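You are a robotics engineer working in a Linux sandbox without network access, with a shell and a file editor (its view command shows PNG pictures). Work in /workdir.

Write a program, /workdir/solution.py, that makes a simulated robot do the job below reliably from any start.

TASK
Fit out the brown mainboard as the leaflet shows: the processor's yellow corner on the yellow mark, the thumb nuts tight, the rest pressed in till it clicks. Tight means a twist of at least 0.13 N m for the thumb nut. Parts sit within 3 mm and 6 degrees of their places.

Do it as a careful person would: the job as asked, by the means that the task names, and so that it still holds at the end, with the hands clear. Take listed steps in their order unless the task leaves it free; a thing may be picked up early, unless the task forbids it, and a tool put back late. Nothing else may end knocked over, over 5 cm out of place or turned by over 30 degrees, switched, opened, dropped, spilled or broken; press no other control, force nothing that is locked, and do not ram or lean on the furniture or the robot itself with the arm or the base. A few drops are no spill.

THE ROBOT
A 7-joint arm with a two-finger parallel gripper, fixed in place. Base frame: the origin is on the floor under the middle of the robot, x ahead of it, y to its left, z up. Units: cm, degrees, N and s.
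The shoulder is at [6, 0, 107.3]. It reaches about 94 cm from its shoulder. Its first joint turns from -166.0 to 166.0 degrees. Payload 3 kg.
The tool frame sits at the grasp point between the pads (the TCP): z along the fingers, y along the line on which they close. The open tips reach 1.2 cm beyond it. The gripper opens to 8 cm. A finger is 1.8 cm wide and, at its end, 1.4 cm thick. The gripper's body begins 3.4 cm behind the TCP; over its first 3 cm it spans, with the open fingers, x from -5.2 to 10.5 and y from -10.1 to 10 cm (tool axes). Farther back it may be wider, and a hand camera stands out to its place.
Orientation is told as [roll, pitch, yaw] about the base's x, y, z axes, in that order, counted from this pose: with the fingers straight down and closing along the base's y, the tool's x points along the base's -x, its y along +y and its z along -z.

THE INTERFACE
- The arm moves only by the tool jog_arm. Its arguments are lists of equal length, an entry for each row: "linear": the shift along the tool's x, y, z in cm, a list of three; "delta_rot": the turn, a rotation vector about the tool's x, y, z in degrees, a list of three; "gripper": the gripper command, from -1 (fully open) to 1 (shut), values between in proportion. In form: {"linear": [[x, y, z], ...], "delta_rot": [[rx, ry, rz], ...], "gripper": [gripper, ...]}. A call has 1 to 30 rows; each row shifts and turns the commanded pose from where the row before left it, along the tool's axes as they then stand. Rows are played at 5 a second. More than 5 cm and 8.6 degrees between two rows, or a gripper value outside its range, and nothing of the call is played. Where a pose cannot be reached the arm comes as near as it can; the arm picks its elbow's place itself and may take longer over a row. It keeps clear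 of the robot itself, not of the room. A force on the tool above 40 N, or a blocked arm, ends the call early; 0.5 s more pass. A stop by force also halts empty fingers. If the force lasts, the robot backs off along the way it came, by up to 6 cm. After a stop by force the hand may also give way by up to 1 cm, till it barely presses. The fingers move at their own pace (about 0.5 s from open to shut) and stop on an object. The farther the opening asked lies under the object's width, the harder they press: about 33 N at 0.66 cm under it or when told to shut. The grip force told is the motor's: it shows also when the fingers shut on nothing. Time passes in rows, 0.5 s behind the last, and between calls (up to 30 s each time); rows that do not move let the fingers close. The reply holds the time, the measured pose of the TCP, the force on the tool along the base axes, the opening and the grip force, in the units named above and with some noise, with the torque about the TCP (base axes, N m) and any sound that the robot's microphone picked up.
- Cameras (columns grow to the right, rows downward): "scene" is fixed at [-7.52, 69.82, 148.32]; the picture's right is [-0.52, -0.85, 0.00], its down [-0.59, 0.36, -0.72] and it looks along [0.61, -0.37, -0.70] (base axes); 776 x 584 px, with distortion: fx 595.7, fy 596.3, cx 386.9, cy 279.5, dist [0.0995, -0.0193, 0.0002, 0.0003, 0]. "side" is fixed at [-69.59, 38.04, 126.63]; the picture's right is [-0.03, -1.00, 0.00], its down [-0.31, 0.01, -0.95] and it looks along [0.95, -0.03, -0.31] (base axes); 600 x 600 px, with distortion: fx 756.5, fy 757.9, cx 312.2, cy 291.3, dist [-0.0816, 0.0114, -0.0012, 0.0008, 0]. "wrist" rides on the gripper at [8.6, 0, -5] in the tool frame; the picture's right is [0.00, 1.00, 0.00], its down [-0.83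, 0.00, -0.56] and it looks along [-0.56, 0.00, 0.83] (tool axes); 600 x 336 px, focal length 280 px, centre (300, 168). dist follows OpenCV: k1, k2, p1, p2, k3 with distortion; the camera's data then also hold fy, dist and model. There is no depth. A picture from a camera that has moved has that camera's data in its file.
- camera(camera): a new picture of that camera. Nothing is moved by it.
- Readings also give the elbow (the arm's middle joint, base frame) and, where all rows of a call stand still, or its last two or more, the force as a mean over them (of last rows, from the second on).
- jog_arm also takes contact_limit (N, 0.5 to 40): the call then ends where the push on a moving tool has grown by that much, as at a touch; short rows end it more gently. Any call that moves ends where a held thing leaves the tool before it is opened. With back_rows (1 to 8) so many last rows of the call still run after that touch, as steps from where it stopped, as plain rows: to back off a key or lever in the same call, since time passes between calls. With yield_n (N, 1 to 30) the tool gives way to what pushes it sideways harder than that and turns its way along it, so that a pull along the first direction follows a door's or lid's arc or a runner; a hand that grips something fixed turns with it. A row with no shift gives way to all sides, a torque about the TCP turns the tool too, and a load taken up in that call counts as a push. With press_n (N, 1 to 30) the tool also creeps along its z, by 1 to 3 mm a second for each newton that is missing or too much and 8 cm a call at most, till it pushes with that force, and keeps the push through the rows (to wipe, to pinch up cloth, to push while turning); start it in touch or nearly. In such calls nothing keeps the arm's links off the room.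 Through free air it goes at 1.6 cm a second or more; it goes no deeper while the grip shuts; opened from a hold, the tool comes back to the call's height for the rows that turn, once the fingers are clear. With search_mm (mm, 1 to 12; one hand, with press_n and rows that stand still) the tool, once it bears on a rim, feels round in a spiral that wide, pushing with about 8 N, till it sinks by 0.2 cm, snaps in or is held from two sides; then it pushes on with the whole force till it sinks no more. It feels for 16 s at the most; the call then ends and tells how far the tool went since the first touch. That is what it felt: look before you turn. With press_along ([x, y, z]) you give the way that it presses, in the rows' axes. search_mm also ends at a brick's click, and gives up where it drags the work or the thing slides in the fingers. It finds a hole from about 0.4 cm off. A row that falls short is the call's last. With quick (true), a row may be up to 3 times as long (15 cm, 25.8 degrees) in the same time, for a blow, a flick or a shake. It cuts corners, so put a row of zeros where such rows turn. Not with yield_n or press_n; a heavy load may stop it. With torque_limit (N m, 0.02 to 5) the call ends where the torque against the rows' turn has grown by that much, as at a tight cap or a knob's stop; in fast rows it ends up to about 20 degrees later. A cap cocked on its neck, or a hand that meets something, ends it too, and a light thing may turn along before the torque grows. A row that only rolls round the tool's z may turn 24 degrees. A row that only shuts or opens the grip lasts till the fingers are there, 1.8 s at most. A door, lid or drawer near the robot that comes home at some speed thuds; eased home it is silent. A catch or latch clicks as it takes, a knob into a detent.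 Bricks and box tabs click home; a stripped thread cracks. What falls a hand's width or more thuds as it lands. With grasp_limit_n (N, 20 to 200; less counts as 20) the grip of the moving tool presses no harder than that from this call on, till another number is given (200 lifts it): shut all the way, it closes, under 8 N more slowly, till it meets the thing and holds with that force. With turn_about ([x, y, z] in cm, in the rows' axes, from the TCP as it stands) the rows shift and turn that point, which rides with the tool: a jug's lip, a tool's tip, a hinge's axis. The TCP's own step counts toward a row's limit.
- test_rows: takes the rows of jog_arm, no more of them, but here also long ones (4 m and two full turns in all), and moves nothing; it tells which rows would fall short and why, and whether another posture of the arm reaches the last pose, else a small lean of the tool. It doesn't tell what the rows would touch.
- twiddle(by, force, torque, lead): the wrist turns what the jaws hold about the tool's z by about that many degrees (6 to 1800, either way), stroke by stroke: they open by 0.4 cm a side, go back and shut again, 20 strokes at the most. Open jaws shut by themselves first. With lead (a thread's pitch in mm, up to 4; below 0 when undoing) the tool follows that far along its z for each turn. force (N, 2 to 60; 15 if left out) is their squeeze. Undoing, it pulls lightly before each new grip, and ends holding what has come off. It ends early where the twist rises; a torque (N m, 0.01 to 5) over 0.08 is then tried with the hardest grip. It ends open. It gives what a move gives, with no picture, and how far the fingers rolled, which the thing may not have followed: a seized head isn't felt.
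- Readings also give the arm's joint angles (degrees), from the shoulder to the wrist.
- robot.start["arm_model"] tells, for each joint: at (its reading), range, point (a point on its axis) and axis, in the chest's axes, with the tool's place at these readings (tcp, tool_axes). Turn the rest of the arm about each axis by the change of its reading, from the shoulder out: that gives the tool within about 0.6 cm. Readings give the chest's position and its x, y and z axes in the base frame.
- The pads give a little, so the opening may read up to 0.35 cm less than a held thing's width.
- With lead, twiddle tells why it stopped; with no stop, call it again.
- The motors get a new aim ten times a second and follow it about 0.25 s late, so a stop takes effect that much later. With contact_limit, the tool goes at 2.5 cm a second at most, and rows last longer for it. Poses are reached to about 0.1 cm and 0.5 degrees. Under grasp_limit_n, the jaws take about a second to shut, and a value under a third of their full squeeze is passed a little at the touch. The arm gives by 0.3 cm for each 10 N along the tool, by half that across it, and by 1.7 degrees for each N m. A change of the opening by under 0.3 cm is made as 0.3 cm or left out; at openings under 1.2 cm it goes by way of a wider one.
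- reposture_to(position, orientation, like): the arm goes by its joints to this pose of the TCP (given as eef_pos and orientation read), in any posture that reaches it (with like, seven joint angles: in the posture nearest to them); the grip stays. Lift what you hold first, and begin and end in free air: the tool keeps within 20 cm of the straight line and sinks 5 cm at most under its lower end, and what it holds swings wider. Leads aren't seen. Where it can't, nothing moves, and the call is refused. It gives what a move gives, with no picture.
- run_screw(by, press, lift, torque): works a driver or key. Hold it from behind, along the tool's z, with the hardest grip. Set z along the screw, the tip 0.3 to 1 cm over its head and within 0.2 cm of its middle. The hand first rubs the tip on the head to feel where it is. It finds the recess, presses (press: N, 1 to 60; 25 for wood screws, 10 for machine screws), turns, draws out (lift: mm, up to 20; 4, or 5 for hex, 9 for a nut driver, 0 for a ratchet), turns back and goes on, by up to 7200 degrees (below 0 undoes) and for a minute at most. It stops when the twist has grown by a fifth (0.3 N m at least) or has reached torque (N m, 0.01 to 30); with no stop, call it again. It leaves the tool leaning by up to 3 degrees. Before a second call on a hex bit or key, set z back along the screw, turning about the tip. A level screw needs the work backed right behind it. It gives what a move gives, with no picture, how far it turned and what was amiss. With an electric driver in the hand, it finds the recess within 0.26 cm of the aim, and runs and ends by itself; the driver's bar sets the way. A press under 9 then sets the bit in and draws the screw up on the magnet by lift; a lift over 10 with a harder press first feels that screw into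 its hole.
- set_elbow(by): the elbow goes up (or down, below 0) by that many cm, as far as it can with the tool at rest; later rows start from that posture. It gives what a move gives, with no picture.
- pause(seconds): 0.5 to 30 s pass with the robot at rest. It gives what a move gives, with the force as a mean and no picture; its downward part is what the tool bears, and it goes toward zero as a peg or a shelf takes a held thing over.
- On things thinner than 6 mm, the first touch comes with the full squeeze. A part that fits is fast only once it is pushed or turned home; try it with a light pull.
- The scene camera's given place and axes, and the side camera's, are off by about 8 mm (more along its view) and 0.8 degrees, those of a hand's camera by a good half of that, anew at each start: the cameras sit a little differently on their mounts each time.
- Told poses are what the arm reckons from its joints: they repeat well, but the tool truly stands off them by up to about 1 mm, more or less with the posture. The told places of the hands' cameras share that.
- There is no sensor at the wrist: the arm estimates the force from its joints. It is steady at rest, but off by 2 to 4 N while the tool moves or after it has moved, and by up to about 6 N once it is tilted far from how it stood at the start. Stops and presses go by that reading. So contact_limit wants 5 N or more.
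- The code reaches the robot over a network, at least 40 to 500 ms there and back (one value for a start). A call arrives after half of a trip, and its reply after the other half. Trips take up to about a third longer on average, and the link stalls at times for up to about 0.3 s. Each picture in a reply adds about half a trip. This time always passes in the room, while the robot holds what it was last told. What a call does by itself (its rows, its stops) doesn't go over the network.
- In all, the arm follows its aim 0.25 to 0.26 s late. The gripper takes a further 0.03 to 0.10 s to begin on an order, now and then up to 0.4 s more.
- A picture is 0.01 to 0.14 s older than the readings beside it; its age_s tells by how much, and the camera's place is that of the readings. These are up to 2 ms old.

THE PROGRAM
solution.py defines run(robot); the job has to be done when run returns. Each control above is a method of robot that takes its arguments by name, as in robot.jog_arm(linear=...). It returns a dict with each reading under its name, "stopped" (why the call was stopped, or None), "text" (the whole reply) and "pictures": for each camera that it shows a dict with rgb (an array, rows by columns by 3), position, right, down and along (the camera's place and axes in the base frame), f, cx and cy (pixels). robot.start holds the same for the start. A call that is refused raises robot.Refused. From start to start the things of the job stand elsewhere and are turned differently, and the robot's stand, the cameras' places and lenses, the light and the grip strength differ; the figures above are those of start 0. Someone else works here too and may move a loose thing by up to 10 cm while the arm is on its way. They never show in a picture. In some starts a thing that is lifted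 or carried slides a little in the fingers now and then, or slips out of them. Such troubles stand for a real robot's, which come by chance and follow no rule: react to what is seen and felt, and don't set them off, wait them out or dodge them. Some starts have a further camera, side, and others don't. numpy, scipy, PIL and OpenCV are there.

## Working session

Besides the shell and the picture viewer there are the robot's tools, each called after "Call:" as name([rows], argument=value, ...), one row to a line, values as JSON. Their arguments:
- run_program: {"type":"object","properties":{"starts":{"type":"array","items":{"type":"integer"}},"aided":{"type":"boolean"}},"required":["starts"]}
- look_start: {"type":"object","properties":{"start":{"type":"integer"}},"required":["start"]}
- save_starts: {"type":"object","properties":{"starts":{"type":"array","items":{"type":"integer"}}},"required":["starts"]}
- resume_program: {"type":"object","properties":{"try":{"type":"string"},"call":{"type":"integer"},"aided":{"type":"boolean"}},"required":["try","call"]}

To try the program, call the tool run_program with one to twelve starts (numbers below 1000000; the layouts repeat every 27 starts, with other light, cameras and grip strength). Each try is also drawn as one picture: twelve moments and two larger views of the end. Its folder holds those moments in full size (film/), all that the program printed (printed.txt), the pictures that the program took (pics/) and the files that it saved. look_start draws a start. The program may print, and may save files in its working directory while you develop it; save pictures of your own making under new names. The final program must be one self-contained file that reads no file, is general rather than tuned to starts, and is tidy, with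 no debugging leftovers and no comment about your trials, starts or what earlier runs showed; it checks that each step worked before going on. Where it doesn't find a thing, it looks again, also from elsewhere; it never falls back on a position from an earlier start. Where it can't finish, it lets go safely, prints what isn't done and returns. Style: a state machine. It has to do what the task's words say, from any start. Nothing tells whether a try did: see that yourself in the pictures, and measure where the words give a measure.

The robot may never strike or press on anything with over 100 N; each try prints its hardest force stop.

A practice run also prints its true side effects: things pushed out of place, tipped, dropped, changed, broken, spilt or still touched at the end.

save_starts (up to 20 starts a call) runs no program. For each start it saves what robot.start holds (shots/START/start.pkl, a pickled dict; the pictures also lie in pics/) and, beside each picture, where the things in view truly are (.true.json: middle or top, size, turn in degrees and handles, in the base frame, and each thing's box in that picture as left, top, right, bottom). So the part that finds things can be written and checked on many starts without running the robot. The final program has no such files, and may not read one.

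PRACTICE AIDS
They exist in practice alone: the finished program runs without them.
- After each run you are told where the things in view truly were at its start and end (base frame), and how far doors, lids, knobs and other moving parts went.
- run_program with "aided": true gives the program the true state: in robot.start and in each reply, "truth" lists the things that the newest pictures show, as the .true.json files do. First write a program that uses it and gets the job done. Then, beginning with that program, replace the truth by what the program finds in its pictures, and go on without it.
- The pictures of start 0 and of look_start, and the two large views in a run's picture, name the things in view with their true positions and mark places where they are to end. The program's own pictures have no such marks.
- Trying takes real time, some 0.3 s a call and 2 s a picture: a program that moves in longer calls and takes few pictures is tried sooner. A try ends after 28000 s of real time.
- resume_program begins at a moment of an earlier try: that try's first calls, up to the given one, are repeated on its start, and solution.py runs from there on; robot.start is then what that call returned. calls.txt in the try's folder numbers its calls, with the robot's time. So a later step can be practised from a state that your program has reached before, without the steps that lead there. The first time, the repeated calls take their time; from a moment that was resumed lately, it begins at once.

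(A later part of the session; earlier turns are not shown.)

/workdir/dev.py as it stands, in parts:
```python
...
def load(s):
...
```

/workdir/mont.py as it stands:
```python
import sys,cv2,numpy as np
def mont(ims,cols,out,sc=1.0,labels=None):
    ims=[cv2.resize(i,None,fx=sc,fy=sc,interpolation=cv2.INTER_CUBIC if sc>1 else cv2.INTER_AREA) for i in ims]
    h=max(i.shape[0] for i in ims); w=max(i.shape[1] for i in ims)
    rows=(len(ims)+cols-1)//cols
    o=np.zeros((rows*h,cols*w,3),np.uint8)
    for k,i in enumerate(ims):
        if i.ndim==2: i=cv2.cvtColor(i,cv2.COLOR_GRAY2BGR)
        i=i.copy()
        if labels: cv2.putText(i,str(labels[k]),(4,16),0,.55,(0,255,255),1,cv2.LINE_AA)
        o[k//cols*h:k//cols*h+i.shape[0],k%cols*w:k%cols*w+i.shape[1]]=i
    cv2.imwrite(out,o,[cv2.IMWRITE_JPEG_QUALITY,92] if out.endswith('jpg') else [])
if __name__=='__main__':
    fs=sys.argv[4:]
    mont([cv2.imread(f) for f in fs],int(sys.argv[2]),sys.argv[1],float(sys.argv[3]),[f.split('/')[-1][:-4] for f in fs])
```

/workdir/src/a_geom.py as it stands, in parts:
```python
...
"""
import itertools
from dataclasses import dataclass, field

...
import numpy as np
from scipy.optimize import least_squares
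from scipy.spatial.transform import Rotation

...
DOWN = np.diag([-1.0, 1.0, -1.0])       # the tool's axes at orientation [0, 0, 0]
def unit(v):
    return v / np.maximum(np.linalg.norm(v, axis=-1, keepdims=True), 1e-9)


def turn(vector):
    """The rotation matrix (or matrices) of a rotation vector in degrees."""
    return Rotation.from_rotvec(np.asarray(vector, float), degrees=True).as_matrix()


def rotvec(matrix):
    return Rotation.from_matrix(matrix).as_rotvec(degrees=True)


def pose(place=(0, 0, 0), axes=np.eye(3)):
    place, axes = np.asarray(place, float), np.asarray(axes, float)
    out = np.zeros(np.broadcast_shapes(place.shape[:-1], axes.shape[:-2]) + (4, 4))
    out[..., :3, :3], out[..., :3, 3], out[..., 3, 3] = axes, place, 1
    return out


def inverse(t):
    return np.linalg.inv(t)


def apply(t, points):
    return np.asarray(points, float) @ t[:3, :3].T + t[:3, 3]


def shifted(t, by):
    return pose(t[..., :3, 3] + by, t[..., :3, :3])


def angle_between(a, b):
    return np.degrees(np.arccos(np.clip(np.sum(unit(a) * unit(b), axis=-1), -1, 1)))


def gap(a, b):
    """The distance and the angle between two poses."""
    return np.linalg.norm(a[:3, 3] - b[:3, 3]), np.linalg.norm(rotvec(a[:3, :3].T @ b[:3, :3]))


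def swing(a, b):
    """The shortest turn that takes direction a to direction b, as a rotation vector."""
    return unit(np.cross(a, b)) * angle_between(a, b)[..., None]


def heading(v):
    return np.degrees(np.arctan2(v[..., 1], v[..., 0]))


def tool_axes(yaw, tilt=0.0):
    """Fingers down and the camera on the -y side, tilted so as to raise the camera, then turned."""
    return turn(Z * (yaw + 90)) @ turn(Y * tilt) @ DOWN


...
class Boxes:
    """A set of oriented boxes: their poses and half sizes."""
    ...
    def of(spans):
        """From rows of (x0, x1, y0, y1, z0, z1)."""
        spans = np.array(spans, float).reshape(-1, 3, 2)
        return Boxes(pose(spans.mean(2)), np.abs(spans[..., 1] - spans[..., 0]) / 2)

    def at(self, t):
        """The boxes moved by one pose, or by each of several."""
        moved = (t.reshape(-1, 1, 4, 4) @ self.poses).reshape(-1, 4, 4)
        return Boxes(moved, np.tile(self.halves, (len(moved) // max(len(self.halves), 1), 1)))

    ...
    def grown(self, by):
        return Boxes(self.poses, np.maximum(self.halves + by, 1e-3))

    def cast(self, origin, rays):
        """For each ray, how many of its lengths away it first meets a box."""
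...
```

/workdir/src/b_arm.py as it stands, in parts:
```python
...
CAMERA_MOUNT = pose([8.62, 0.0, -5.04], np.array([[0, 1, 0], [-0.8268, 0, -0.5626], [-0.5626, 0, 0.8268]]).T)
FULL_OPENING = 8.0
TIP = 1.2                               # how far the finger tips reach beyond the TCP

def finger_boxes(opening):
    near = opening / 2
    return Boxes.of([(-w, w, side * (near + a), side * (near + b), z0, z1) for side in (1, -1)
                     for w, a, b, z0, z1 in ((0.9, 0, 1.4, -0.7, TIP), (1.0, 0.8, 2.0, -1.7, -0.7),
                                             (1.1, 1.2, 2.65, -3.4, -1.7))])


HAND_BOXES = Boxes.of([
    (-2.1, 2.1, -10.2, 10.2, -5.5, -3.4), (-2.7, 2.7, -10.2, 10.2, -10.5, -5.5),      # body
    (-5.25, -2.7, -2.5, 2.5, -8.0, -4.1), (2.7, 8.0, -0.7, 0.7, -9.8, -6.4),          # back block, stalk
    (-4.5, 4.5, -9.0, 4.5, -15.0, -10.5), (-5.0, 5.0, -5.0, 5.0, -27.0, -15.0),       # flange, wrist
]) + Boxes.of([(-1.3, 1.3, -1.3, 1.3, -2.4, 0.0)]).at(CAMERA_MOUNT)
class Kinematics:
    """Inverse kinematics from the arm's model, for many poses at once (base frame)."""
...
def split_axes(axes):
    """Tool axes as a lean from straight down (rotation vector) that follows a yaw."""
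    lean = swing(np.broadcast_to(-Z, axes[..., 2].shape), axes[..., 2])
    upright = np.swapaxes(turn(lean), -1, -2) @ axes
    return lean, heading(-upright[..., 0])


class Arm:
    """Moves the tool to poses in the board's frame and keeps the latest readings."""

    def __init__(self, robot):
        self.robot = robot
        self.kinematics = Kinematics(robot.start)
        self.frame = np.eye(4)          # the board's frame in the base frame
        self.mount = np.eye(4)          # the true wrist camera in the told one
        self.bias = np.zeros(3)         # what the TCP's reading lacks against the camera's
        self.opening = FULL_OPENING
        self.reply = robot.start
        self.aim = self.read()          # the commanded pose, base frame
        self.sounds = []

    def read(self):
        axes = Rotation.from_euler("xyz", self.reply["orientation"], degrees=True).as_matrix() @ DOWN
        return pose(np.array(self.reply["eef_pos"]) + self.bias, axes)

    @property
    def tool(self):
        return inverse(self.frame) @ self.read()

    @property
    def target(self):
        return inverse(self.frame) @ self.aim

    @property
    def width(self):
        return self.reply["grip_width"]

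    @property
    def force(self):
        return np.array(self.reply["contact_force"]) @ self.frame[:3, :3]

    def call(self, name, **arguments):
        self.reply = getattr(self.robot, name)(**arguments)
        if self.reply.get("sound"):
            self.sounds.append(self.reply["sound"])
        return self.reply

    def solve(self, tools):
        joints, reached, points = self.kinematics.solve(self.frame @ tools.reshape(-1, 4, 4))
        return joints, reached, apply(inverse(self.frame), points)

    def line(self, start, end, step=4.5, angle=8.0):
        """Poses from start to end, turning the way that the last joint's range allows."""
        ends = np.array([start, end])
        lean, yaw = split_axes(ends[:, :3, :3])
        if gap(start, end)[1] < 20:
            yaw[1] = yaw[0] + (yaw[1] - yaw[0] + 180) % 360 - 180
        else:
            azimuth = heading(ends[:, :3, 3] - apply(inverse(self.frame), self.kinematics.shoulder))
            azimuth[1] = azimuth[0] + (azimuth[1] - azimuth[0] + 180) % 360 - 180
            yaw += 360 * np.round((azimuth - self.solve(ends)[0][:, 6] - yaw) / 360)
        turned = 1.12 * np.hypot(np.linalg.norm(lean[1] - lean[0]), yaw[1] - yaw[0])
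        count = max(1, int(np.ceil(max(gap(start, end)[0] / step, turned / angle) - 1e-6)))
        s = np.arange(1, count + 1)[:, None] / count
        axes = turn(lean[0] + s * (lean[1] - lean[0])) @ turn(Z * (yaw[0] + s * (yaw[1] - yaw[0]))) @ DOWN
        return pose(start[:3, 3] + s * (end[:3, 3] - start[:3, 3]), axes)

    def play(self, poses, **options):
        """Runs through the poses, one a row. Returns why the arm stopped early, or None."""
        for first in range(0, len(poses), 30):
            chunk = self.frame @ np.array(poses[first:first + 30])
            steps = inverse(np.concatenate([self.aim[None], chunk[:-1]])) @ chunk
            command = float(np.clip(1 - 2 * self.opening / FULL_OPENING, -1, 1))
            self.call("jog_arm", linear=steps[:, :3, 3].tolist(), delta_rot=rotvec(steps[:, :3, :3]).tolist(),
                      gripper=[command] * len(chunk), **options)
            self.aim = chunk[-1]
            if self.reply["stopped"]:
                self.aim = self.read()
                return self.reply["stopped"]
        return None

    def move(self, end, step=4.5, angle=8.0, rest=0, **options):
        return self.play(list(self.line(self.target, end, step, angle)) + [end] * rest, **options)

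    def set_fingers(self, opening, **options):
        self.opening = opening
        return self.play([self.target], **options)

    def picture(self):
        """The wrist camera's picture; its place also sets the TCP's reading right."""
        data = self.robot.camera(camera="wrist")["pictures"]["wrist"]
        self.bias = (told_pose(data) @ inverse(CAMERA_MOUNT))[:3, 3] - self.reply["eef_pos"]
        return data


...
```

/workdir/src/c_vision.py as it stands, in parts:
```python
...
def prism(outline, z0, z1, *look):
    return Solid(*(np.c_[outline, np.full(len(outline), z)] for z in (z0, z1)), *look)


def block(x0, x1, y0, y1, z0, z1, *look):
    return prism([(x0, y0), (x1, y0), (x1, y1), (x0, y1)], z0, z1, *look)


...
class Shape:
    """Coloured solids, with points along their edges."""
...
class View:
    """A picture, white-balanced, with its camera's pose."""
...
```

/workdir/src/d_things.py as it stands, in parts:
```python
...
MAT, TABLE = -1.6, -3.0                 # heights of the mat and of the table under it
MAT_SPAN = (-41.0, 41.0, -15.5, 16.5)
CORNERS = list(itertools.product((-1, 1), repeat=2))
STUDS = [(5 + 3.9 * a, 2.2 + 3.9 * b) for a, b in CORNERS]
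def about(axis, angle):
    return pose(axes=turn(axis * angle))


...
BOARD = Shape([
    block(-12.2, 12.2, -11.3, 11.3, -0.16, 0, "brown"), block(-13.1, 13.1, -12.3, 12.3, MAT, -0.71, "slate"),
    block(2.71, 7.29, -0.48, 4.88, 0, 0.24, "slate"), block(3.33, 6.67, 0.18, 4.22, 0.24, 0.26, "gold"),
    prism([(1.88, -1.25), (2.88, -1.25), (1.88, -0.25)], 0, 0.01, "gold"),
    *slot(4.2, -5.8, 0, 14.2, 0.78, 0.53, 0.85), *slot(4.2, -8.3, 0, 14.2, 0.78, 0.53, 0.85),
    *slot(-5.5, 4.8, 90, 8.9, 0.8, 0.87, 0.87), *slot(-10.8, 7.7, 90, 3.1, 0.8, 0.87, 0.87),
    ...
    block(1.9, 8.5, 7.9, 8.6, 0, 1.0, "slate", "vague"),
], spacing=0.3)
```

```bash
cd /workdir && python - <<'E'
p='src/d_things.py'; s=open(p).read()
s=s[:s.index('], spacing=0.3)')]+'''], spacing=0.3)


def bounds_of(solids):
    """The boxes around solids."""
    corners = [np.r_[solid.lower, solid.upper] for solid in solids]
    return Boxes.of([np.c_[c.min(0), c.max(0)].ravel() for c in corners])


def guides(x, y, half_x, half_y, length, height):
    """The corner pieces that guide a part to its place."""
    return [(x + a * (half_x - length), x + a * (half_x + 0.25), y + b * (half_y - length), y + b * (half_y + 0.25),
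             0, height) for a, b in CORNERS]


GROUND = Boxes.of([(-90, 90, -17.5, 70, -8, TABLE), (*MAT_SPAN, TABLE, MAT)])
HOLDERS = Boxes.of([
    (-20.25, -18.75, -2.0, 7.0, MAT, -0.6), (-20.9, -20.25, -1.0, 6.3, MAT, -0.2),              # graphics card
    (-26.25, -24.75, 0.95, 4.15, MAT, -0.6), (-26.95, -26.05, 4.9, 5.7, MAT, -0.5),             # network card
    (-24.45, -21.55, -10.5, -9.5, MAT, -0.65), (16.6, 19.4, -11.2, -7.8, MAT, -0.85),           # cell, processor
    *((21.8, 36.2, y - 0.35, y + 0.35, MAT, -0.9) for y in (9.3, 13.3)),                        # memory
    *((x - 0.7, x + 0.7, y - 0.65, y + 0.65, MAT, 0.55) for x in (23.05, 34.95) for y in (9.3, 13.3)),
    *((x - 0.25, x + 0.25, -9.75, -9.25, MAT, -0.5) for x in (25, 29, 33, 37)),                 # pegs for the nuts
])
FURNITURE = HOLDERS + bounds_of([s for s in BOARD.solids if s.upper[0, 2] > 0.3 or s.upper[0, 2] <= 0]) + Boxes.of([
    *guides(-8.8, -7.2, 1.9, 1.9, 0.8, 0.3), *guides(11.0, 2.2, 0.7, 2.3, 0.4, 0.3),
    *guides(-2.4, 3.0, 1.1, 4.0, 0.5, 0.35), *guides(5.0, 2.2, 1.9, 2.25, 0.75, 0.55),
    (43.7, 74, -15, 4.2, TABLE, -1.0), (17, 27, 21, 34, TABLE, 1.2), (-60, 60, 40, 70, TABLE, 40),  # tray, mouse, back
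]) + Boxes.of([(-27.5, 15.8, 0, 8, 0, 34)]).at(pose([0, 18.2, TABLE], turn(X * -27)))           # leaflet
FIXED = GROUND + FURNITURE


def ground_height(point):
    """The height of the board, the mat or the table at a place."""
    x, y = point[:2]
    if abs(x) < 12.2 and abs(y) < 11.3:
        return 0.0
    return MAT if MAT_SPAN[0] < x < MAT_SPAN[1] and MAT_SPAN[2] < y < MAT_SPAN[3] else TABLE


@dataclass
class Hold:
    """A piece of a part that the pads can take between them: the axis across it, its span, a cost."""
    axis: int
    span: tuple
    cost: float = 0.0


@dataclass(eq=False)
class Kind:
    """A kind of part. Its frame is in its middle, and turned like the board's when it is fitted."""
    name: str
    solids: list
    keys: tuple                         # the colours that it is picked out by
    holds: list
    seats: list                         # where its middle belongs
    entry: float                        # how far above its seat it first meets its guides
    holders: list = field(default_factory=list)
    rests: tuple = ()                   # the directions of its sides that it stands firmly on
    turns: tuple = (Z, 1)               # an axis, and in how many turns about it the part is the same
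    push: tuple = (0, 0, 0)             # where it is pressed home
    body: Boxes = None                  # what it fills, if not the boxes around its solids

    def __post_init__(self):
        self.shape = Shape(self.solids)
        self.body = self.body or bounds_of(self.solids)
        axis, count = self.turns
        self.twins = pose(axes=turn(axis * np.arange(count)[:, None] * 360 / count))
        self.radius = np.linalg.norm(self.shape.corners, axis=1).max()

    def resting(self, place, axes, level):
        """The pose with these axes in which the part's lowest point is on that level."""
        return pose([*place[:2], level - (self.shape.corners @ axes[2]).min()], axes)

    def nearest(self, place, like):
        """Of the poses in which the part looks the same, the one nearest to another."""
        twins = place @ self.twins
        return twins[np.argmax(np.sum(twins[:, :3, :3] * like[:3, :3], (1, 2)))]


PROCESSOR = Kind(
    "processor",
    [block(-1.88, 1.88, -2.26, 2.26, -0.2, -0.1, "green"), block(-1.64, 1.64, -1.95, 1.95, -0.1, 0.2, "metal"),
     prism([(-1.62, -1.95), (-0.34, -1.95), (-1.62, -0.7)], 0.2, 0.21, "gold")],
    ("green",), [Hold(0, (-1.88, 1.88, -1.2, 1.2, -0.25, 0.2)), Hold(1, (-0.9, 0.9, -2.26, 2.26, -0.25, 0.2), 0.2)],
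    [(5.0, 2.2, 0.46)], 0.35, holders=[(18.0, -9.5, -0.6)], rests=(-Z,), push=(0, 0, 0.2))
SQUARE_SINK = Kind(
    "square heat sink", [block(-1.89, 1.89, -1.9, 1.9, -0.71, 0.75, "teal", "finned")],
    ("teal",), [Hold(0, (-1.9, 1.9, -1.9, 1.9, -0.75, 0.75)), Hold(1, (-1.9, 1.9, -1.9, 1.9, -0.75, 0.75), 0.3)],
    [(-8.8, -7.2, 0.75)], 0.35, rests=(-Z, X, Y), turns=(Z, 2), push=(0, 0, 0.75))
NARROW_SINK = Kind(
    "narrow heat sink", [block(-0.69, 0.69, -2.3, 2.3, -0.96, 1.0, "teal", "finned")],
    ("teal",), [Hold(0, (-0.7, 0.7, -2.3, 2.3, -1.0, 1.0)), Hold(1, (-0.7, 0.7, -2.3, 2.3, -1.0, 1.0), 0.5)],
    [(11.0, 2.2, 1.0)], 0.35, rests=(-Z, X), turns=(Z, 2), push=(0, 0, 1.0))
CELL = Kind(
    "coin cell", [rod(0, 0, 1.0, -0.155, 0.155, "metal").at(about(X, 90))],
    (), [Hold(1, (-0.7, 0.7, -0.16, 0.16, -0.85, 0.85)), Hold(0, (-1.0, 1.0, -0.16, 0.16, -0.2, 0.2), 1.5)],
    [(-4.4, -7.8, 1.05)], 0.9, holders=[(-23.0, -10.0, -0.6)], turns=(Y, 8), push=(0, 0, 1.0),
    body=Boxes.of([(-1.0, 1.0, -0.16, 0.16, -0.45, 0.45), (-0.45, 0.45, -0.16, 0.16, -1.0, 1.0)]))
DRIVE = Kind(
    "blue drive",
    [block(-1.09, 1.09, -4.0, 4.0, -0.58, -0.42, "black"), block(-1.08, 1.08, -3.97, 3.25, -0.42, 0.56, "blue"),
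     block(-1.0, 1.0, 3.3, 4.0, -0.42, -0.41, "gold")],
    ("blue",), [Hold(0, (-1.1, 1.1, -3.9, 3.2, -0.55, 0.56)), Hold(2, (-1.1, 1.1, -3.9, 3.2, -0.58, 0.56), 0.5)],
    [(-2.4, 3.0, 0.6)], 0.35, rests=(-Z, X, -X, -Y), push=(0, 0, 0.56))
COOLER = Kind(
    "finned cooler",
    [block(-2.8, 2.8, -2.9, 2.9, -1.1, 1.0, "metal", "finned"), block(-1.9, 1.9, -1.9, 1.9, -1.6, -1.1, "metal", "vague"),
     *(rod(3.9 * a, 3.9 * b, 0.72, -1.22, -1.03, "metal") for a, b in CORNERS),
     *(rod(3.9 * a, 3.9 * b, 0.28, -1.03, -1.02, "slate") for a, b in CORNERS),
     *(block(3.0, 5.0, -0.5, 0.5, -1.22, -1.04, "metal").at(about(Z, 45 + 90 * k)) for k in range(4)),
     *(rod(2.4 * a, 2.4 * b, 0.14, 1.0, 1.5, "black") for a, b in CORNERS)],
    ("fins",), [Hold(0, (-2.8, 2.8, -2.2, 2.2, -0.9, 1.0)), Hold(1, (-2.2, 2.2, -2.9, 2.9, -0.9, 1.0), 0.3)],
    [(5.0, 2.2, 2.26)], 1.35, rests=(-Z,), turns=(Z, 2), push=(0, 0, 1.0),
    body=Boxes.of([(-2.8, 2.8, -2.9, 2.9, -1.6, 1.0),
                   *((2.6 * a, 4.6 * a, 2.6 * b, 4.6 * b, -1.25, -1.0) for a, b in CORNERS),
                   *((2.25 * a, 2.55 * a, 2.25 * b, 2.55 * b, 1.0, 1.6) for a, b in CORNERS)]))
NUT = Kind(
    "thumb nut", [rod(0, 0, 0.885, 0.62, 1.85, "gold"), rod(0, 0, 0.465, -1.9, 0.62, "gold")],
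    ("gold",), [Hold(0, (-0.87, 0.87, -0.3, 0.3, 0.65, 1.85))],
    [(x, y, 3.13) for x, y in STUDS], 1.1, rests=(-Z, Z), turns=(Z, 24), push=(0, 0, 1.9),
    body=Boxes.of([(-0.85, 0.85, -0.85, 0.85, 0.6, 1.9), (-0.45, 0.45, -0.45, 0.45, -1.9, 0.6)]))
FAN = Kind(
    "orange fan",
    [prism([(-2.7, -2.9), (2.7, -2.9), (2.9, -2.7), (2.9, 2.7), (2.7, 2.9), (-2.7, 2.9), (-2.9, 2.7), (-2.9, -2.7)],
           -0.7, 0.7, "black"), rod(0, 0, 2.4, -0.71, 0.71, "orange", "vague")],
    ("orange",), [Hold(0, (-2.9, 2.9, -2.0, 2.0, -0.7, 0.7))],
    [(5.0, 2.2, 3.96)], 0.65, rests=(-Z, X), turns=(Z, 4), push=(0, 0, 0.7))
MEMORY = Kind(
    "memory stick",
    [block(-6.5, 6.5, -0.29, 0.29, -0.83, 1.8, "red"), block(-6.65, 6.65, -0.07, 0.07, -1.25, -0.83, "black"),
     block(-6.65, 6.65, -0.07, 0.07, -1.8, -1.25, "gold"), block(-0.5, 5.5, -0.3, -0.29, -0.3, 1.3, "white")],
    ("red",), [Hold(1, (-6.5, 6.5, -0.3, 0.3, -0.8, 1.8))],
    [(4.2, -5.8, 1.85), (4.2, -8.3, 1.85)], 0.9, holders=[(29.0, 9.3, 0.2), (29.0, 13.3, 0.2)], push=(0, 0, 1.8))
GRAPHICS = Kind(
    "graphics card",
    [block(0.69, 0.85, -7.35, 7.23, -2.38, 3.0, "navy"), block(-0.79, 0.69, -6.12, 6.0, -2.02, 2.72, "white"),
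     block(-0.85, 0.85, 7.23, 7.35, -2.38, 3.4, "metal"), block(0.69, 0.85, -2.55, 5.75, -3.4, -2.38, "gold"),
     rod(-0.37, -0.55, 2.08, -0.85, -0.79, "slate").at(about(Y, 90))],
    ("navy", "gold"),
    [Hold(0, (-0.8, 0.85, -5.9, 5.8, -1.9, 2.7)), Hold(2, (-0.7, 0.6, -5.9, 5.8, -2.02, 2.72), 0.5),
     Hold(2, (0.5, 0.85, -7.3, -2.6, -2.38, 3.0), 1.2), Hold(2, (0.5, 0.85, -2.5, 5.7, -3.4, 3.0), 1.2)],
    [(-6.27, 3.2, 3.45)], 0.9, holders=[(-20.27, 0.9, 1.8)], rests=(Y, X), push=(0.3, 1.6, 3.0))
NETWORK = Kind(
    "network card",
    [block(0.59, 0.75, -2.97, 2.83, -1.7, 2.42, "green"), block(-0.21, 0.59, -2.06, 0.33, -0.37, 2.01, "black"),
     block(-0.65, 0.59, 0.85, 2.83, -0.58, 1.02, "metal"), block(-0.74, 0.75, 2.83, 2.95, -1.7, 2.82, "metal"),
     block(0.59, 0.75, -0.97, 1.24, -2.78, -1.7, "gold")],
    ("green",),
    [Hold(0, (-0.21, 0.75, -2.06, 0.33, -0.37, 2.01)), Hold(1, (-0.21, 0.59, -2.06, 2.95, -0.37, 2.01), 0.3),
     Hold(1, (0.4, 0.75, -2.97, 2.95, -1.7, 2.42), 1.2), Hold(2, (-0.21, 0.59, -2.06, 0.33, -0.37, 2.01), 0.5),
     Hold(2, (0.4, 0.75, -0.9, 1.2, -2.78, 2.42), 1.2)],
    [(-11.47, 7.57, 2.85)], 0.9, holders=[(-26.17, 2.4, 1.2)], rests=(X, Y), push=(0.67, 0.13, 2.42))

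STEPS = [[PROCESSOR], [SQUARE_SINK, NARROW_SINK], [CELL, DRIVE], [COOLER], [NUT], [FAN], [MEMORY],
         [GRAPHICS, NETWORK]]           # the leaflet's order


@dataclass(eq=False)
class Part:
    kind: Kind
    pose: np.ndarray = None             # None while it isn't known where it is
    seat: tuple = None                  # the seat that it has been put on
    done: bool = False
    tries: int = 0

    @property
    def boxes(self):
        return self.kind.body.at(self.pose)


def boxes_of(parts, start=Boxes.of([])):
    return sum((part.boxes for part in parts if part.pose is not None), start)
'''
open(p,'w').write(s)

p='src/b_arm.py'; s=open(p).read()
s=s[:s.index('class Arm:')]+'''class Arm:
    """Moves the tool to poses in the board's frame and keeps the latest readings. Every move is counted
    from the measured pose, so that it also makes up for what the move before it missed."""

    def __init__(self, robot):
        self.robot = robot
        self.kinematics = Kinematics(robot.start)
        self.frame = np.eye(4)          # the board's frame in the base frame
        self.mount = np.eye(4)          # the true wrist camera in the told one
        self.gains = np.ones(3)         # its white balance
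        self.bias = np.zeros(3)         # what the TCP's reading lacks against the camera's
        self.opening = FULL_OPENING
        self.reply = robot.start
        self.clicked = False

    @property
    def tool(self):
        axes = Rotation.from_euler("xyz", self.reply["orientation"], degrees=True).as_matrix() @ DOWN
        return inverse(self.frame) @ pose(np.array(self.reply["eef_pos"]) + self.bias, axes)

    @property
    def shoulder(self):
        return apply(inverse(self.frame), self.kinematics.shoulder)

    @property
    def width(self):
        return self.reply["grip_width"]

    @property
    def force(self):
        return np.array(self.reply["contact_force"]) @ self.frame[:3, :3]

    def call(self, name, **arguments):
        self.reply = getattr(self.robot, name)(**arguments)
        self.clicked |= "click" in self.reply["text"]
        return self.reply["stopped"]

    def solve(self, tools):
        joints, reached, points = self.kinematics.solve(self.frame @ tools.reshape(-1, 4, 4))
        return joints, reached, apply(inverse(self.frame), points)

    def line(self, start, end, step=4.5, angle=8.0):
        """Poses from start to end, turning the way that the last joint's range allows."""
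        ends = np.array([start, end])
        lean, yaw = split_axes(ends[:, :3, :3])
        if gap(start, end)[1] < 20:
            yaw[1] = yaw[0] + (yaw[1] - yaw[0] + 180) % 360 - 180
        else:
            azimuth = heading(ends[:, :3, 3] - self.shoulder)
            azimuth[1] = azimuth[0] + (azimuth[1] - azimuth[0] + 180) % 360 - 180
            yaw += 360 * np.round((azimuth - self.solve(ends)[0][:, 6] - yaw) / 360)
        turned = 1.12 * np.hypot(np.linalg.norm(lean[1] - lean[0]), yaw[1] - yaw[0])
        count = max(1, int(np.ceil(max(gap(start, end)[0] / step, turned / angle) - 1e-6)))
        s = np.arange(1, count + 1)[:, None] / count
        axes = turn(lean[0] + s * (lean[1] - lean[0])) @ turn(Z * (yaw[0] + s * (yaw[1] - yaw[0]))) @ DOWN
        return list(pose(start[:3, 3] + s * (end[:3, 3] - start[:3, 3]), axes))

    def play(self, poses, **options):
        """Runs through the poses, one a row. Returns why the arm stopped early, or None."""
        poses = np.array([self.tool] + poses)
        steps = inverse(poses[:-1]) @ poses[1:]
        command = float(np.clip(1 - 2 * self.opening / FULL_OPENING, -1, 1))
        for rows in np.split(steps, range(30, len(steps), 30)):
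            if self.call("jog_arm", linear=rows[:, :3, 3].round(5).tolist(), gripper=[command] * len(rows),
                         delta_rot=rotvec(rows[:, :3, :3]).round(4).tolist(), **options):
                break
        return self.reply["stopped"]

    def move(self, end, step=4.5, rest=1, **options):
        return self.play(self.line(self.tool, end, step) + [end] * rest, **options)

    def set_fingers(self, opening, rest=1, **options):
        self.opening = opening
        return self.play([self.tool] * (1 + rest), **options)

    def look(self):
        """The wrist camera's view. Its told place is finer than the TCP's reading, and sets that right."""
        data = self.robot.camera(camera="wrist")["pictures"]["wrist"]
        self.bias = (told_pose(data) @ inverse(CAMERA_MOUNT))[:3, 3] - self.reply["eef_pos"]
        camera = inverse(self.frame) @ told_pose(data) @ self.mount
        return View(data, camera, self.gains, finger_boxes(self.width).grown(0.1).at(self.tool))


def told_pose(data):
    return pose(data["position"], turn(rotvec(np.array([data["right"], data["down"], data["along"]]).T)))
'''
s=s.replace('''def finger_boxes(opening):
    near = opening / 2
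    return Boxes.of([(-w, w, side * (near + a), side * (near + b), z0, z1) for side in (1, -1)''','''def finger_boxes(opening, widest=0.0):
    """The fingers at an opening, or all that they sweep between it and a wider one."""
    near, far = opening / 2, max(opening, widest) / 2
    return Boxes.of([(-w, w, side * (near + a), side * (far + b), z0, z1) for side in (1, -1)''')
open(p,'w').write(s)
E
cat > src/e_plan.py <<'E'


# ---------------------------------------------------------------------------------------------
# Planning: grasps, stops on the way, paths and viewpoints
# ---------------------------------------------------------------------------------------------

STEEPEST = 62.0                         # how far the fingers may lean from straight down
STOP_COST = 5.0                         # of setting a part down in between


def openings(width):
    """The openings with which a part of that width is met and is let go."""
    return min(max(width + 1.0, 1.6), FULL_OPENING), min(max(width + 0.6, 1.3), FULL_OPENING)


@dataclass
class Grasps:
    """All ways to hold a kind of part."""
    tools: np.ndarray                   # the tool's poses in the part's frame
    widths: np.ndarray
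    costs: np.ndarray
    contacts: np.ndarray                # the middle of where the pads bear
    groups: np.ndarray                  # the same number for grasps that differ only in place


@functools.lru_cache(maxsize=None)
def grasps_of(kind):
    rows = []
    for hold in kind.holds:
        low, high = np.array(hold.span, float).reshape(3, 2).T
        middle, half, across = (low + high) / 2, (high - low) / 2, np.eye(3)[hold.axis]
        plane = np.delete(np.eye(3), hold.axis, 0)

        def spread(reach, counts):
            lines = [np.linspace(-r, r, n) for r, n in zip(reach, counts)]
            return middle + np.array(list(itertools.product(*lines))) @ plane

        face = spread(plane @ half * 0.96, np.clip(plane @ half * 16, 7, 41).astype(int))
        pads = spread(plane @ half + 0.75, [15 if h < 1.5 else 13 for h in plane @ half])
        found = []
        for angle in np.arange(0, 360, 7.5):
            along = turn(across * angle) @ plane[1]
            side = np.cross(across, along)
            bears = ((np.abs(face @ side - (pads @ side)[:, None]) < 0.8)
                     & (np.abs(face @ along - (pads @ along)[:, None]) < 0.8))
            area = bears.mean(1) * 4 * np.prod(plane @ half)
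            contact = bears @ face / np.maximum(bears.sum(1, keepdims=True), 1)
            for flip in (1, -1):
                tools = pose(pads - 0.3 * along, np.array([flip * side, flip * across, along]).T)
                found.append((tools, area, contact, np.abs((contact - pads) @ side)))
        enough = min(max(area.max() for _, area, _, _ in found), 2.0)
        for tools, area, contact, aside in found:
            good = area > 0.3 * enough
            cost = (hold.cost + 2.5 * (1 - np.minimum(area / enough, 1)) + 0.8 * aside
                    + 0.12 * np.linalg.norm(contact @ plane.T, axis=1))
            rows.append((tools[good], np.full(good.sum(), 2 * half[hold.axis]), cost[good], contact[good],
                         np.full(good.sum(), len(rows))))
    return Grasps(*(np.concatenate(column) for column in zip(*rows)))


def retreat(tools):
    """The way up and out of a grasp, which lies in the plane of the pads."""
    across = tools[..., :3, 1]
    return unit(Z - across * across[..., 2:])


def least_room(boxes, tools, obstacles, most):
    """For each pose of the tool, the room that boxes carried by it have."""
    return boxes.at(tools).room(obstacles, most).reshape(len(tools), -1).min(1)


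def arm_cost(arm, tools, obstacles):
    """How awkward poses are for the arm; infinite where it can't reach them or has no room."""
    joints, reached, points = arm.solve(tools)
    links = np.stack([points[:, 5], (2 * points[:, 5] + points[:, 3]) / 3], 1).reshape(-1, 3)
    room = Boxes(pose(links), np.full((len(links), 3), 6.0)).room(obstacles, 1.0).reshape(-1, 2).min(1)
    spare = np.minimum(joints - arm.kinematics.low, arm.kinematics.high - joints)
    cost = np.sum(np.maximum(1 - spare / 20, 0) ** 2, 1) + 0.3 * ((joints[:, 6] + 45) / 120) ** 2
    return np.where(reached & (room > 0), cost, np.inf)


@dataclass
class Stance:
    """Poses that a part is taken from or may be put in, with what stands in the hand's way there."""
    role: str                           # "start", "seat", "holder" or "spot"
    poses: np.ndarray
    extra: np.ndarray                   # a cost for each pose
    obstacles: Boxes

    def lean_cost(self, kind, grasps, chosen):
        """For each grasp and pose: the cost of how the hand leans; infinite with the fingers in the ground."""
        ups, index = np.unique(np.c_[self.poses[:, 2].round(2), [ground_height(p[:3, 3]) for p in self.poses]],
                               axis=0, return_inverse=True)
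        tools = grasps.tools[chosen]
        side, across, along, height = np.einsum("pj,gjk->kgp", ups[:, :4], tools)
        lean = np.degrees(np.arccos(np.clip(-along, -1, 1)))
        tips = height + TIP * along - 0.9 * np.abs(side) - (grasps.widths[chosen, None] / 2 + 1.4) * np.abs(across)
        ground = np.minimum(ups[:, 4], ups[:, 3] + (kind.shape.corners @ ups[:, :3].T).min(0))
        cost = np.where((lean < STEEPEST) & (tips > ground + 0.05), (lean / 32) ** 2 + 4 * across ** 2, np.inf)
        if self.role == "seat":
            cost += 0.3 * np.linalg.norm((grasps.contacts[chosen] - kind.push)[:, :2], axis=1)[:, None]
        return cost[:, index.ravel()] + self.extra

    def cost(self, arm, kind, grasps, chosen):
        """The whole cost for each grasp and pose, with the room for the hand and the arm's reach."""
        costs = self.lean_cost(kind, grasps, chosen)
        for width in np.unique(grasps.widths[chosen]):
            g, p = np.nonzero(np.isfinite(costs) & (grasps.widths[chosen] == width)[:, None])
            tools = self.poses[p] @ grasps.tools[chosen[g]]
            fingers = finger_boxes(width, openings(width)[self.role != "start"])
            for boxes, least, ample, lifts in ((fingers, 0.05, 0.35, (0, 1.2)), (HAND_BOXES, 0.3, 1.3, (0, 3))):
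                if len(g):
                    room = np.min([least_room(boxes, shifted(tools, lift * retreat(tools)), self.obstacles, ample)
                                   for lift in lifts], 0)
                    costs[chosen[g] * 0 + g, p] += np.where(room < least, np.inf, 1.5 * (1 - room / ample) ** 2)
                    g, p, tools = (a[room >= least] for a in (g, p, tools))
            if len(g):
                costs[g, p] += arm_cost(arm, tools, self.obstacles)
        return costs


@dataclass
class Move:
    """One pick and place."""
    cost: float
    grasp: np.ndarray = None            # the tool in the part's frame
    width: float = 0.0
    start: np.ndarray = None
    end: np.ndarray = None
    role: str = ""


def link(arm, kind, first, second):
    """The cheapest moves from one stance to another: a list with one for each pose of either."""
    grasps = grasps_of(kind)
    every = np.arange(len(grasps.costs))
    plain = grasps.costs + sum(s.lean_cost(kind, grasps, every).min(1, initial=np.inf) for s in (first, second))
    order = every[np.isfinite(plain)]
    order = order[np.lexsort((plain[order], grasps.groups[order]))]
    rank = np.arange(len(order)) - np.searchsorted(grasps.groups[order], grasps.groups[order])
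    order = order[np.argsort(plain[order] + 0.2 * np.sqrt(rank))]
    moves = [[Move(np.inf)] * len(s.poses) for s in (first, second)]
    few, many = sorted((first, second), key=lambda s: len(s.poses))
    best, work, size = np.inf, 0, int(np.clip(3000 / max(len(many.poses), 1), 20, 150))
    for chosen in np.split(order, range(size, len(order), size)):
        if not len(chosen) or best < plain[chosen].min() + 0.4 or work > 12000:
            break
        clear = np.zeros(len(chosen), bool)
        for width in np.unique(grasps.widths[chosen]):
            same = grasps.widths[chosen] == width
            hand = finger_boxes(width + 0.1, openings(width)[0]) + HAND_BOXES.grown(0.25)
            clear[same] = least_room(hand, grasps.tools[chosen[same]], kind.body, 0.1) > 0.01
        chosen = chosen[clear]
        near = few.cost(arm, kind, grasps, chosen)
        work += near.size
        chosen, near = chosen[np.isfinite(near).any(1)], near[np.isfinite(near).any(1)]
        if not len(chosen):
            continue
        far = many.cost(arm, kind, grasps, chosen)
        work += far.size
        tables = (near, far) if few is first else (far, near)
        for side, table in enumerate(tables):
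            totals = table + (grasps.costs[chosen] + tables[1 - side].min(1))[:, None]
            for p, g in enumerate(totals.argmin(0)):
                if totals[g, p] < moves[side][p].cost:
                    a, b = (p, tables[1][g].argmin()) if side == 0 else (tables[0][g].argmin(), p)
                    moves[side][p] = Move(totals[g, p], grasps.tools[chosen[g]], grasps.widths[chosen[g]],
                                          first.poses[a], second.poses[b], second.role)
                    best = min(best, totals[g, p])
    return moves


def stance_at(role, kind, places, others):
    """The stance of those given places that no loose part is in the way of."""
    loose = boxes_of([part for part in others if part.seat is None])
    places = [p for p in places
              if least_room(kind.body, shifted(np.array([p] * 3), np.outer([0.3, 1.5, 3], Z)), loose, 1).min() > -0.08]
    poses = (np.array(places).reshape(-1, 1, 4, 4) @ kind.twins).reshape(-1, 4, 4)
    return Stance(role, poses, np.zeros(len(poses)), boxes_of(others, FIXED))


def spot_stance(part, rest, others):
    """Free spots on the mat where the part can stand on that side."""
    kind = part.kind
    axes = turn(swing(rest, -Z) if abs(rest[2]) < 0.5 else X * 90 * (1 + rest[2]))
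    spots = np.array([(x, y) for x in np.r_[-37:-16:2.0, 17:38:2.0] for y in np.arange(-13, 12, 2.0)])
    poses = np.array([[kind.resting(spot, turn(Z * yaw) @ axes, MAT) for yaw in range(0, 360, 30)] for spot in spots])
    corners = np.einsum("syij,cj->syci", poses[..., :2, :3], kind.body.corners()) + poses[..., None, :2, 3]
    on_mat = np.all((corners > MAT_SPAN[0::2]) & (corners < MAT_SPAN[1::2]), (2, 3))
    room = least_room(kind.body, poses.reshape(-1, 4, 4), boxes_of(others, FURNITURE), 4.0).reshape(on_mat.shape)
    away = np.linalg.norm(spots - part.pose[:2, 3], axis=1)
    cost = np.where(on_mat & (room > 1.0), 0.25 * (4 - room) + 0.03 * away[:, None], np.inf)
    score, kept = np.median(np.minimum(cost, 4), 1) - 0.6 * (spots[:, 1] < -12), []
    while len(kept) < 8 and score.min() < 3.5:
        kept.append(np.argmin(score))
        score[np.linalg.norm(spots - spots[kept[-1]], axis=1) < 6] = np.inf
    good = np.isfinite(cost[kept])
    return Stance("spot", poses[kept][good], cost[kept][good], boxes_of(others, FIXED))


def plan(arm, part, others, seats, aside=False):
    """The part's next move towards one of the seats, by way of up to two stops. With `aside` it goes to
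    a stop in any case. The move's cost is that of the whole way."""
    kind = part.kind
    start = stance_at("start", kind, [part.pose], others)
    goal = stance_at("seat", kind, [pose(seat) for seat in seats], [] if aside else others)
    best = Move(np.inf)
    if not aside:
        best = min(link(arm, kind, start, goal)[0], key=lambda move: move.cost, default=best)
    if best.cost < STOP_COST + 3 or not len(start.poses):
        return best
    stops = [spot_stance(part, rest, others) for rest in kind.rests]
    stops.append(stance_at("holder", kind, [pose(p) for p in kind.holders if gap(pose(p), part.pose)[0] > 1], others))
    stops = [stop for stop in stops if len(stop.poses)]
    arrive = [link(arm, kind, start, stop)[1] for stop in stops]
    leave = [np.array([move.cost for move in link(arm, kind, stop, goal)[0]]) for stop in stops]
    for stop, moves, onward in zip(stops, arrive, leave):
        costs = np.array([move.cost for move in moves]) + STOP_COST
        if not np.isfinite(costs + onward).any() and np.isfinite(costs).any():
            for second, last in zip(stops, leave):
                if np.isfinite(last).any() and second is not stop:
                    between = np.array([move.cost for move in link(arm, kind, stop, second)[0]])
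                    onward = np.minimum(onward, between + STOP_COST + last.min())
        costs += np.minimum(onward, 50) if aside else onward
        if costs.min() < best.cost:
            best = dataclasses.replace(moves[costs.argmin()], cost=costs.min())
    return best


def route(arm, end, obstacles, load=None):
    """Poses that take the hand, and the boxes that it carries, over the obstacles to a pose; or None."""
    start = arm.tool
    boxes = HAND_BOXES + finger_boxes(min(arm.width, arm.opening) if load is None else arm.width, arm.opening)
    boxes = boxes if load is None else boxes + load
    needed = min(1.0, least_room(boxes, np.array([start, end]), obstacles, 1.0).min() - 0.1)
    lowest = min(start[2, 3], end[2, 3])
    for detour in (0.0, 12.0, 24.0):
        for height in lowest + np.array([0, 1.5, 3, 5, 7.5, 10, 14, 19]):
            points = [shifted(t, Z * max(height - t[2, 3], 0)) for t in (start, end)]
            if detour:
                middle = arm.line(*points, 1.0, 2.0)
                middle = middle[len(middle) // 2]
                inward = (arm.shoulder - middle[:3, 3]) * [1, 1, 0]
                points.insert(1, shifted(middle, unit(inward) * detour * np.sign(np.linalg.norm(inward) - 50)))
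            over = [p for a, b in zip(points, points[1:]) for p in arm.line(a, b, 1.5, 4.0)]
            if least_room(boxes, np.array(over), obstacles, 1.0).min() < (needed if height == lowest else 1.0):
                continue
            points = [start] + points + [end]
            path = [p for a, b in zip(points, points[1:]) if max(gap(a, b)) > 1e-6 for p in arm.line(a, b) + [b]]
            if not path or np.isfinite(arm_cost(arm, np.array(path[len(path) // 6:]), obstacles)).all():
                return path + [end]
    return None


def viewpoint(arm, target, distance, obstacles, yaw=None, tilt=0.0, others=()):
    """A pose of the tool, as near as may be to the wished one, from which the camera sees the target
    from another side than the other views do. None if there is none."""
    present = split_axes(arm.tool[:3, :3])[1] - 90
    wishes = np.array(list(itertools.product(np.arange(-180, 180, 22.5), (0, 12, 24, -12, -24, -36), (0, 2.5, 5, 9))))
    cost = np.abs(wishes) @ [1 / (150 if yaw is None else 45), 1 / 15, 1 / 3]
    wishes += [present if yaw is None else yaw, tilt, distance]
    axes = np.array([tool_axes(*wish[:2]) for wish in wishes]) @ CAMERA_MOUNT[:3, :3]
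    eyes = target - axes[:, :, 2] * wishes[:, 2:]
    tools = pose(eyes, axes) @ inverse(CAMERA_MOUNT)
    for view in others:
        cost += np.maximum(55 - angle_between(eyes - target, view.eye - target), 0) / 12
    cost += 4 * (obstacles.cast(target + 0.8 * Z, eyes - target) < 1)
    for chosen in np.array_split(np.argsort(cost), 8):
        room = least_room(HAND_BOXES + finger_boxes(arm.opening), tools[chosen], obstacles, 1.5)
        total = cost[chosen] + np.where(room > 1.4, arm_cost(arm, tools[chosen], obstacles), np.inf)
        if np.isfinite(total).any():
            return tools[chosen[total.argmin()]]
    return None
E
sed -i 's/costs\[chosen\[g\] \* 0 + g, p\]/costs[g, p]/' src/e_plan.py
python - <<'E'
p='/workdir/src/a_geom.py'; s=open(p).read()
s=s.replace("import itertools\n","import dataclasses\nimport functools\nimport itertools\n").replace("from scipy.optimize import least_squares\n","")
open(p,'w').write(s)
E
cat > t10.py <<'E'
from dev import *
KINDS={k.name:k for st in STEPS for k in st}
class R: pass
def setup(s):
    D=pickle.load(open(f'shots/{s}/start.pkl','rb')); r=R(); r.start=D; arm=Arm(r)
    import json; T=[]
    for c in ('scene','side','wrist'):
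        if os.path.exists(f'shots/{s}/pics/000_{c}.true.json'):
            for t in json.load(open(f'shots/{s}/pics/000_{c}.true.json'))['things']:
                if not any(t['centre']==q['centre'] for q in T): T.append(t)
    m=[t for t in T if t['name']=='processor'][0]
    arm.frame=pose([*(np.array(m['centre'])-turn(Z*-45)@[18,-9.5,0])[:2],75.0],turn(Z*-45))
    return arm,T
def describe(m):
    if not np.isfinite(m.cost): return 'NONE'
    a,b=m.start@m.grasp,m.end@m.grasp
    f=lambda t:f"lean {angle_between(t[:3,2],-Z):.0f} camz {t[2,0]:.1f} yaw {(split_axes(t[:3,:3])[1]-90+180)%360-180:.0f}"
    return f"{m.cost:.1f} w {m.width:.1f} at {m.grasp[:3,3].round(2)} {f(a)} -> {m.role} {m.end[:3,3].round(1)} {f(b)}"
if __name__=='__main__':
  for k in KINDS.values():
    t=time.time(); print(k.name,len(grasps_of(k).costs),round(time.time()-t,2))
  arm,T=setup(5); parts=[Part(KINDS[t['name']],inverse(arm.frame)@pose(t['centre'],turn(Z*t['yaw']))) for t in T]
  for st in STEPS:
    for p in [p for p in parts if p.kind in st]:
        t=time.time(); seats=[s for s in p.kind.seats if not any(q.seat==s for q in parts)]
        m=plan(arm,p,[q for q in parts if q is not p],seats); print(p.kind.name,describe(m),round(time.time()-t,1))
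        p.seat=min(seats,key=lambda s:np.linalg.norm(s-m.end[:3,3])) if np.isfinite(m.cost) else seats[0]; p.pose=pose(p.seat)
E
OMP_NUM_THREADS=1 python t10.py
```

```text
processor 21280 0.03
square heat sink 19328 0.05
narrow heat sink 19360 0.05
coin cell 24416 0.03
blue drive 21616 0.06
finned cooler 20160 0.06
thumb nut 11648 0.01
orange fan 9632 0.02
memory stick 11824 0.04
graphics card 46544 0.12
network card 52768 0.09
processor 1.3 w 3.8 at [0.   0.   0.97] lean 0 camz 0.0 yaw 0 -> seat [5.  2.2 0.5] lean 0 camz 0.0 yaw 0 0.1
square heat sink 1.3 w 3.8 at [-0.04  0.    0.94] lean 8 camz 0.1 yaw 5 -> seat [-8.8 -7.2  0.8] lean 8 camz 0.1 yaw 90 0.2
narrow heat sink 0.2 w 1.4 at [0.   0.   0.55] lean 0 camz 0.0 yaw 144 -> seat [11.   2.2  1. ] lean 0 camz 0.0 yaw 0 0.2
blue drive NONE 1.7
coin cell NONE 0.4
finned cooler 0.0 w 5.6 at [0.   0.   0.35] lean 0 camz -0.0 yaw 0 -> seat [5.  2.2 2.3] lean 0 camz -0.0 yaw 0 0.2
thumb nut 0.2 w 1.7 at [0.   0.   1.74] lean 0 camz 0.0 yaw 11 -> seat [ 8.9 -1.7  3.1] lean 0 camz 0.0 yaw 30 0.9
thumb nut 0.2 w 1.7 at [0.   0.   1.74] lean 0 camz 0.0 yaw 31 -> seat [1.1 6.1 3.1] lean 0 camz 0.0 yaw 45 0.9
thumb nut 0.2 w 1.7 at [0.   0.   1.74] lean 0 camz -0.0 yaw 11 -> seat [8.9 6.1 3.1] lean 0 camz -0.0 yaw 0 1.0
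thumb nut 0.2 w 1.7 at [0.   0.   1.74] lean 0 camz -0.0 yaw 20 -> seat [ 1.1 -1.7  3.1] lean 0 camz -0.0 yaw 0 1.5
orange fan 0.9 w 5.8 at [0.   0.   0.92] lean 0 camz 0.0 yaw 34 -> seat [5.  2.2 4. ] lean 0 camz 0.0 yaw 0 0.3
memory stick 0.3 w 0.6 at [-0.    0.    1.09] lean 0 camz 0.0 yaw 90 -> seat [ 4.2 -5.8  1.8] lean 0 camz 0.0 yaw 90 0.1
memory stick 0.9 w 0.6 at [-0.04  0.    1.38] lean 8 camz 0.1 yaw 90 -> seat [ 4.2 -8.3  1.8] lean 8 camz 0.1 yaw 90 0.1
graphics card 1.0 w 1.6 at [0.02 3.25 0.19] lean 0 camz 0.0 yaw 0 -> seat [-6.3  3.2  3.4] lean 0 camz 0.0 yaw 0 0.0
network card 0.5 w 1.0 at [ 0.27 -0.31  1.4 ] lean 0 camz 0.0 yaw 0 -> seat [-11.5   7.6   2.8] lean 0 camz 0.0 yaw 0 0.1
```

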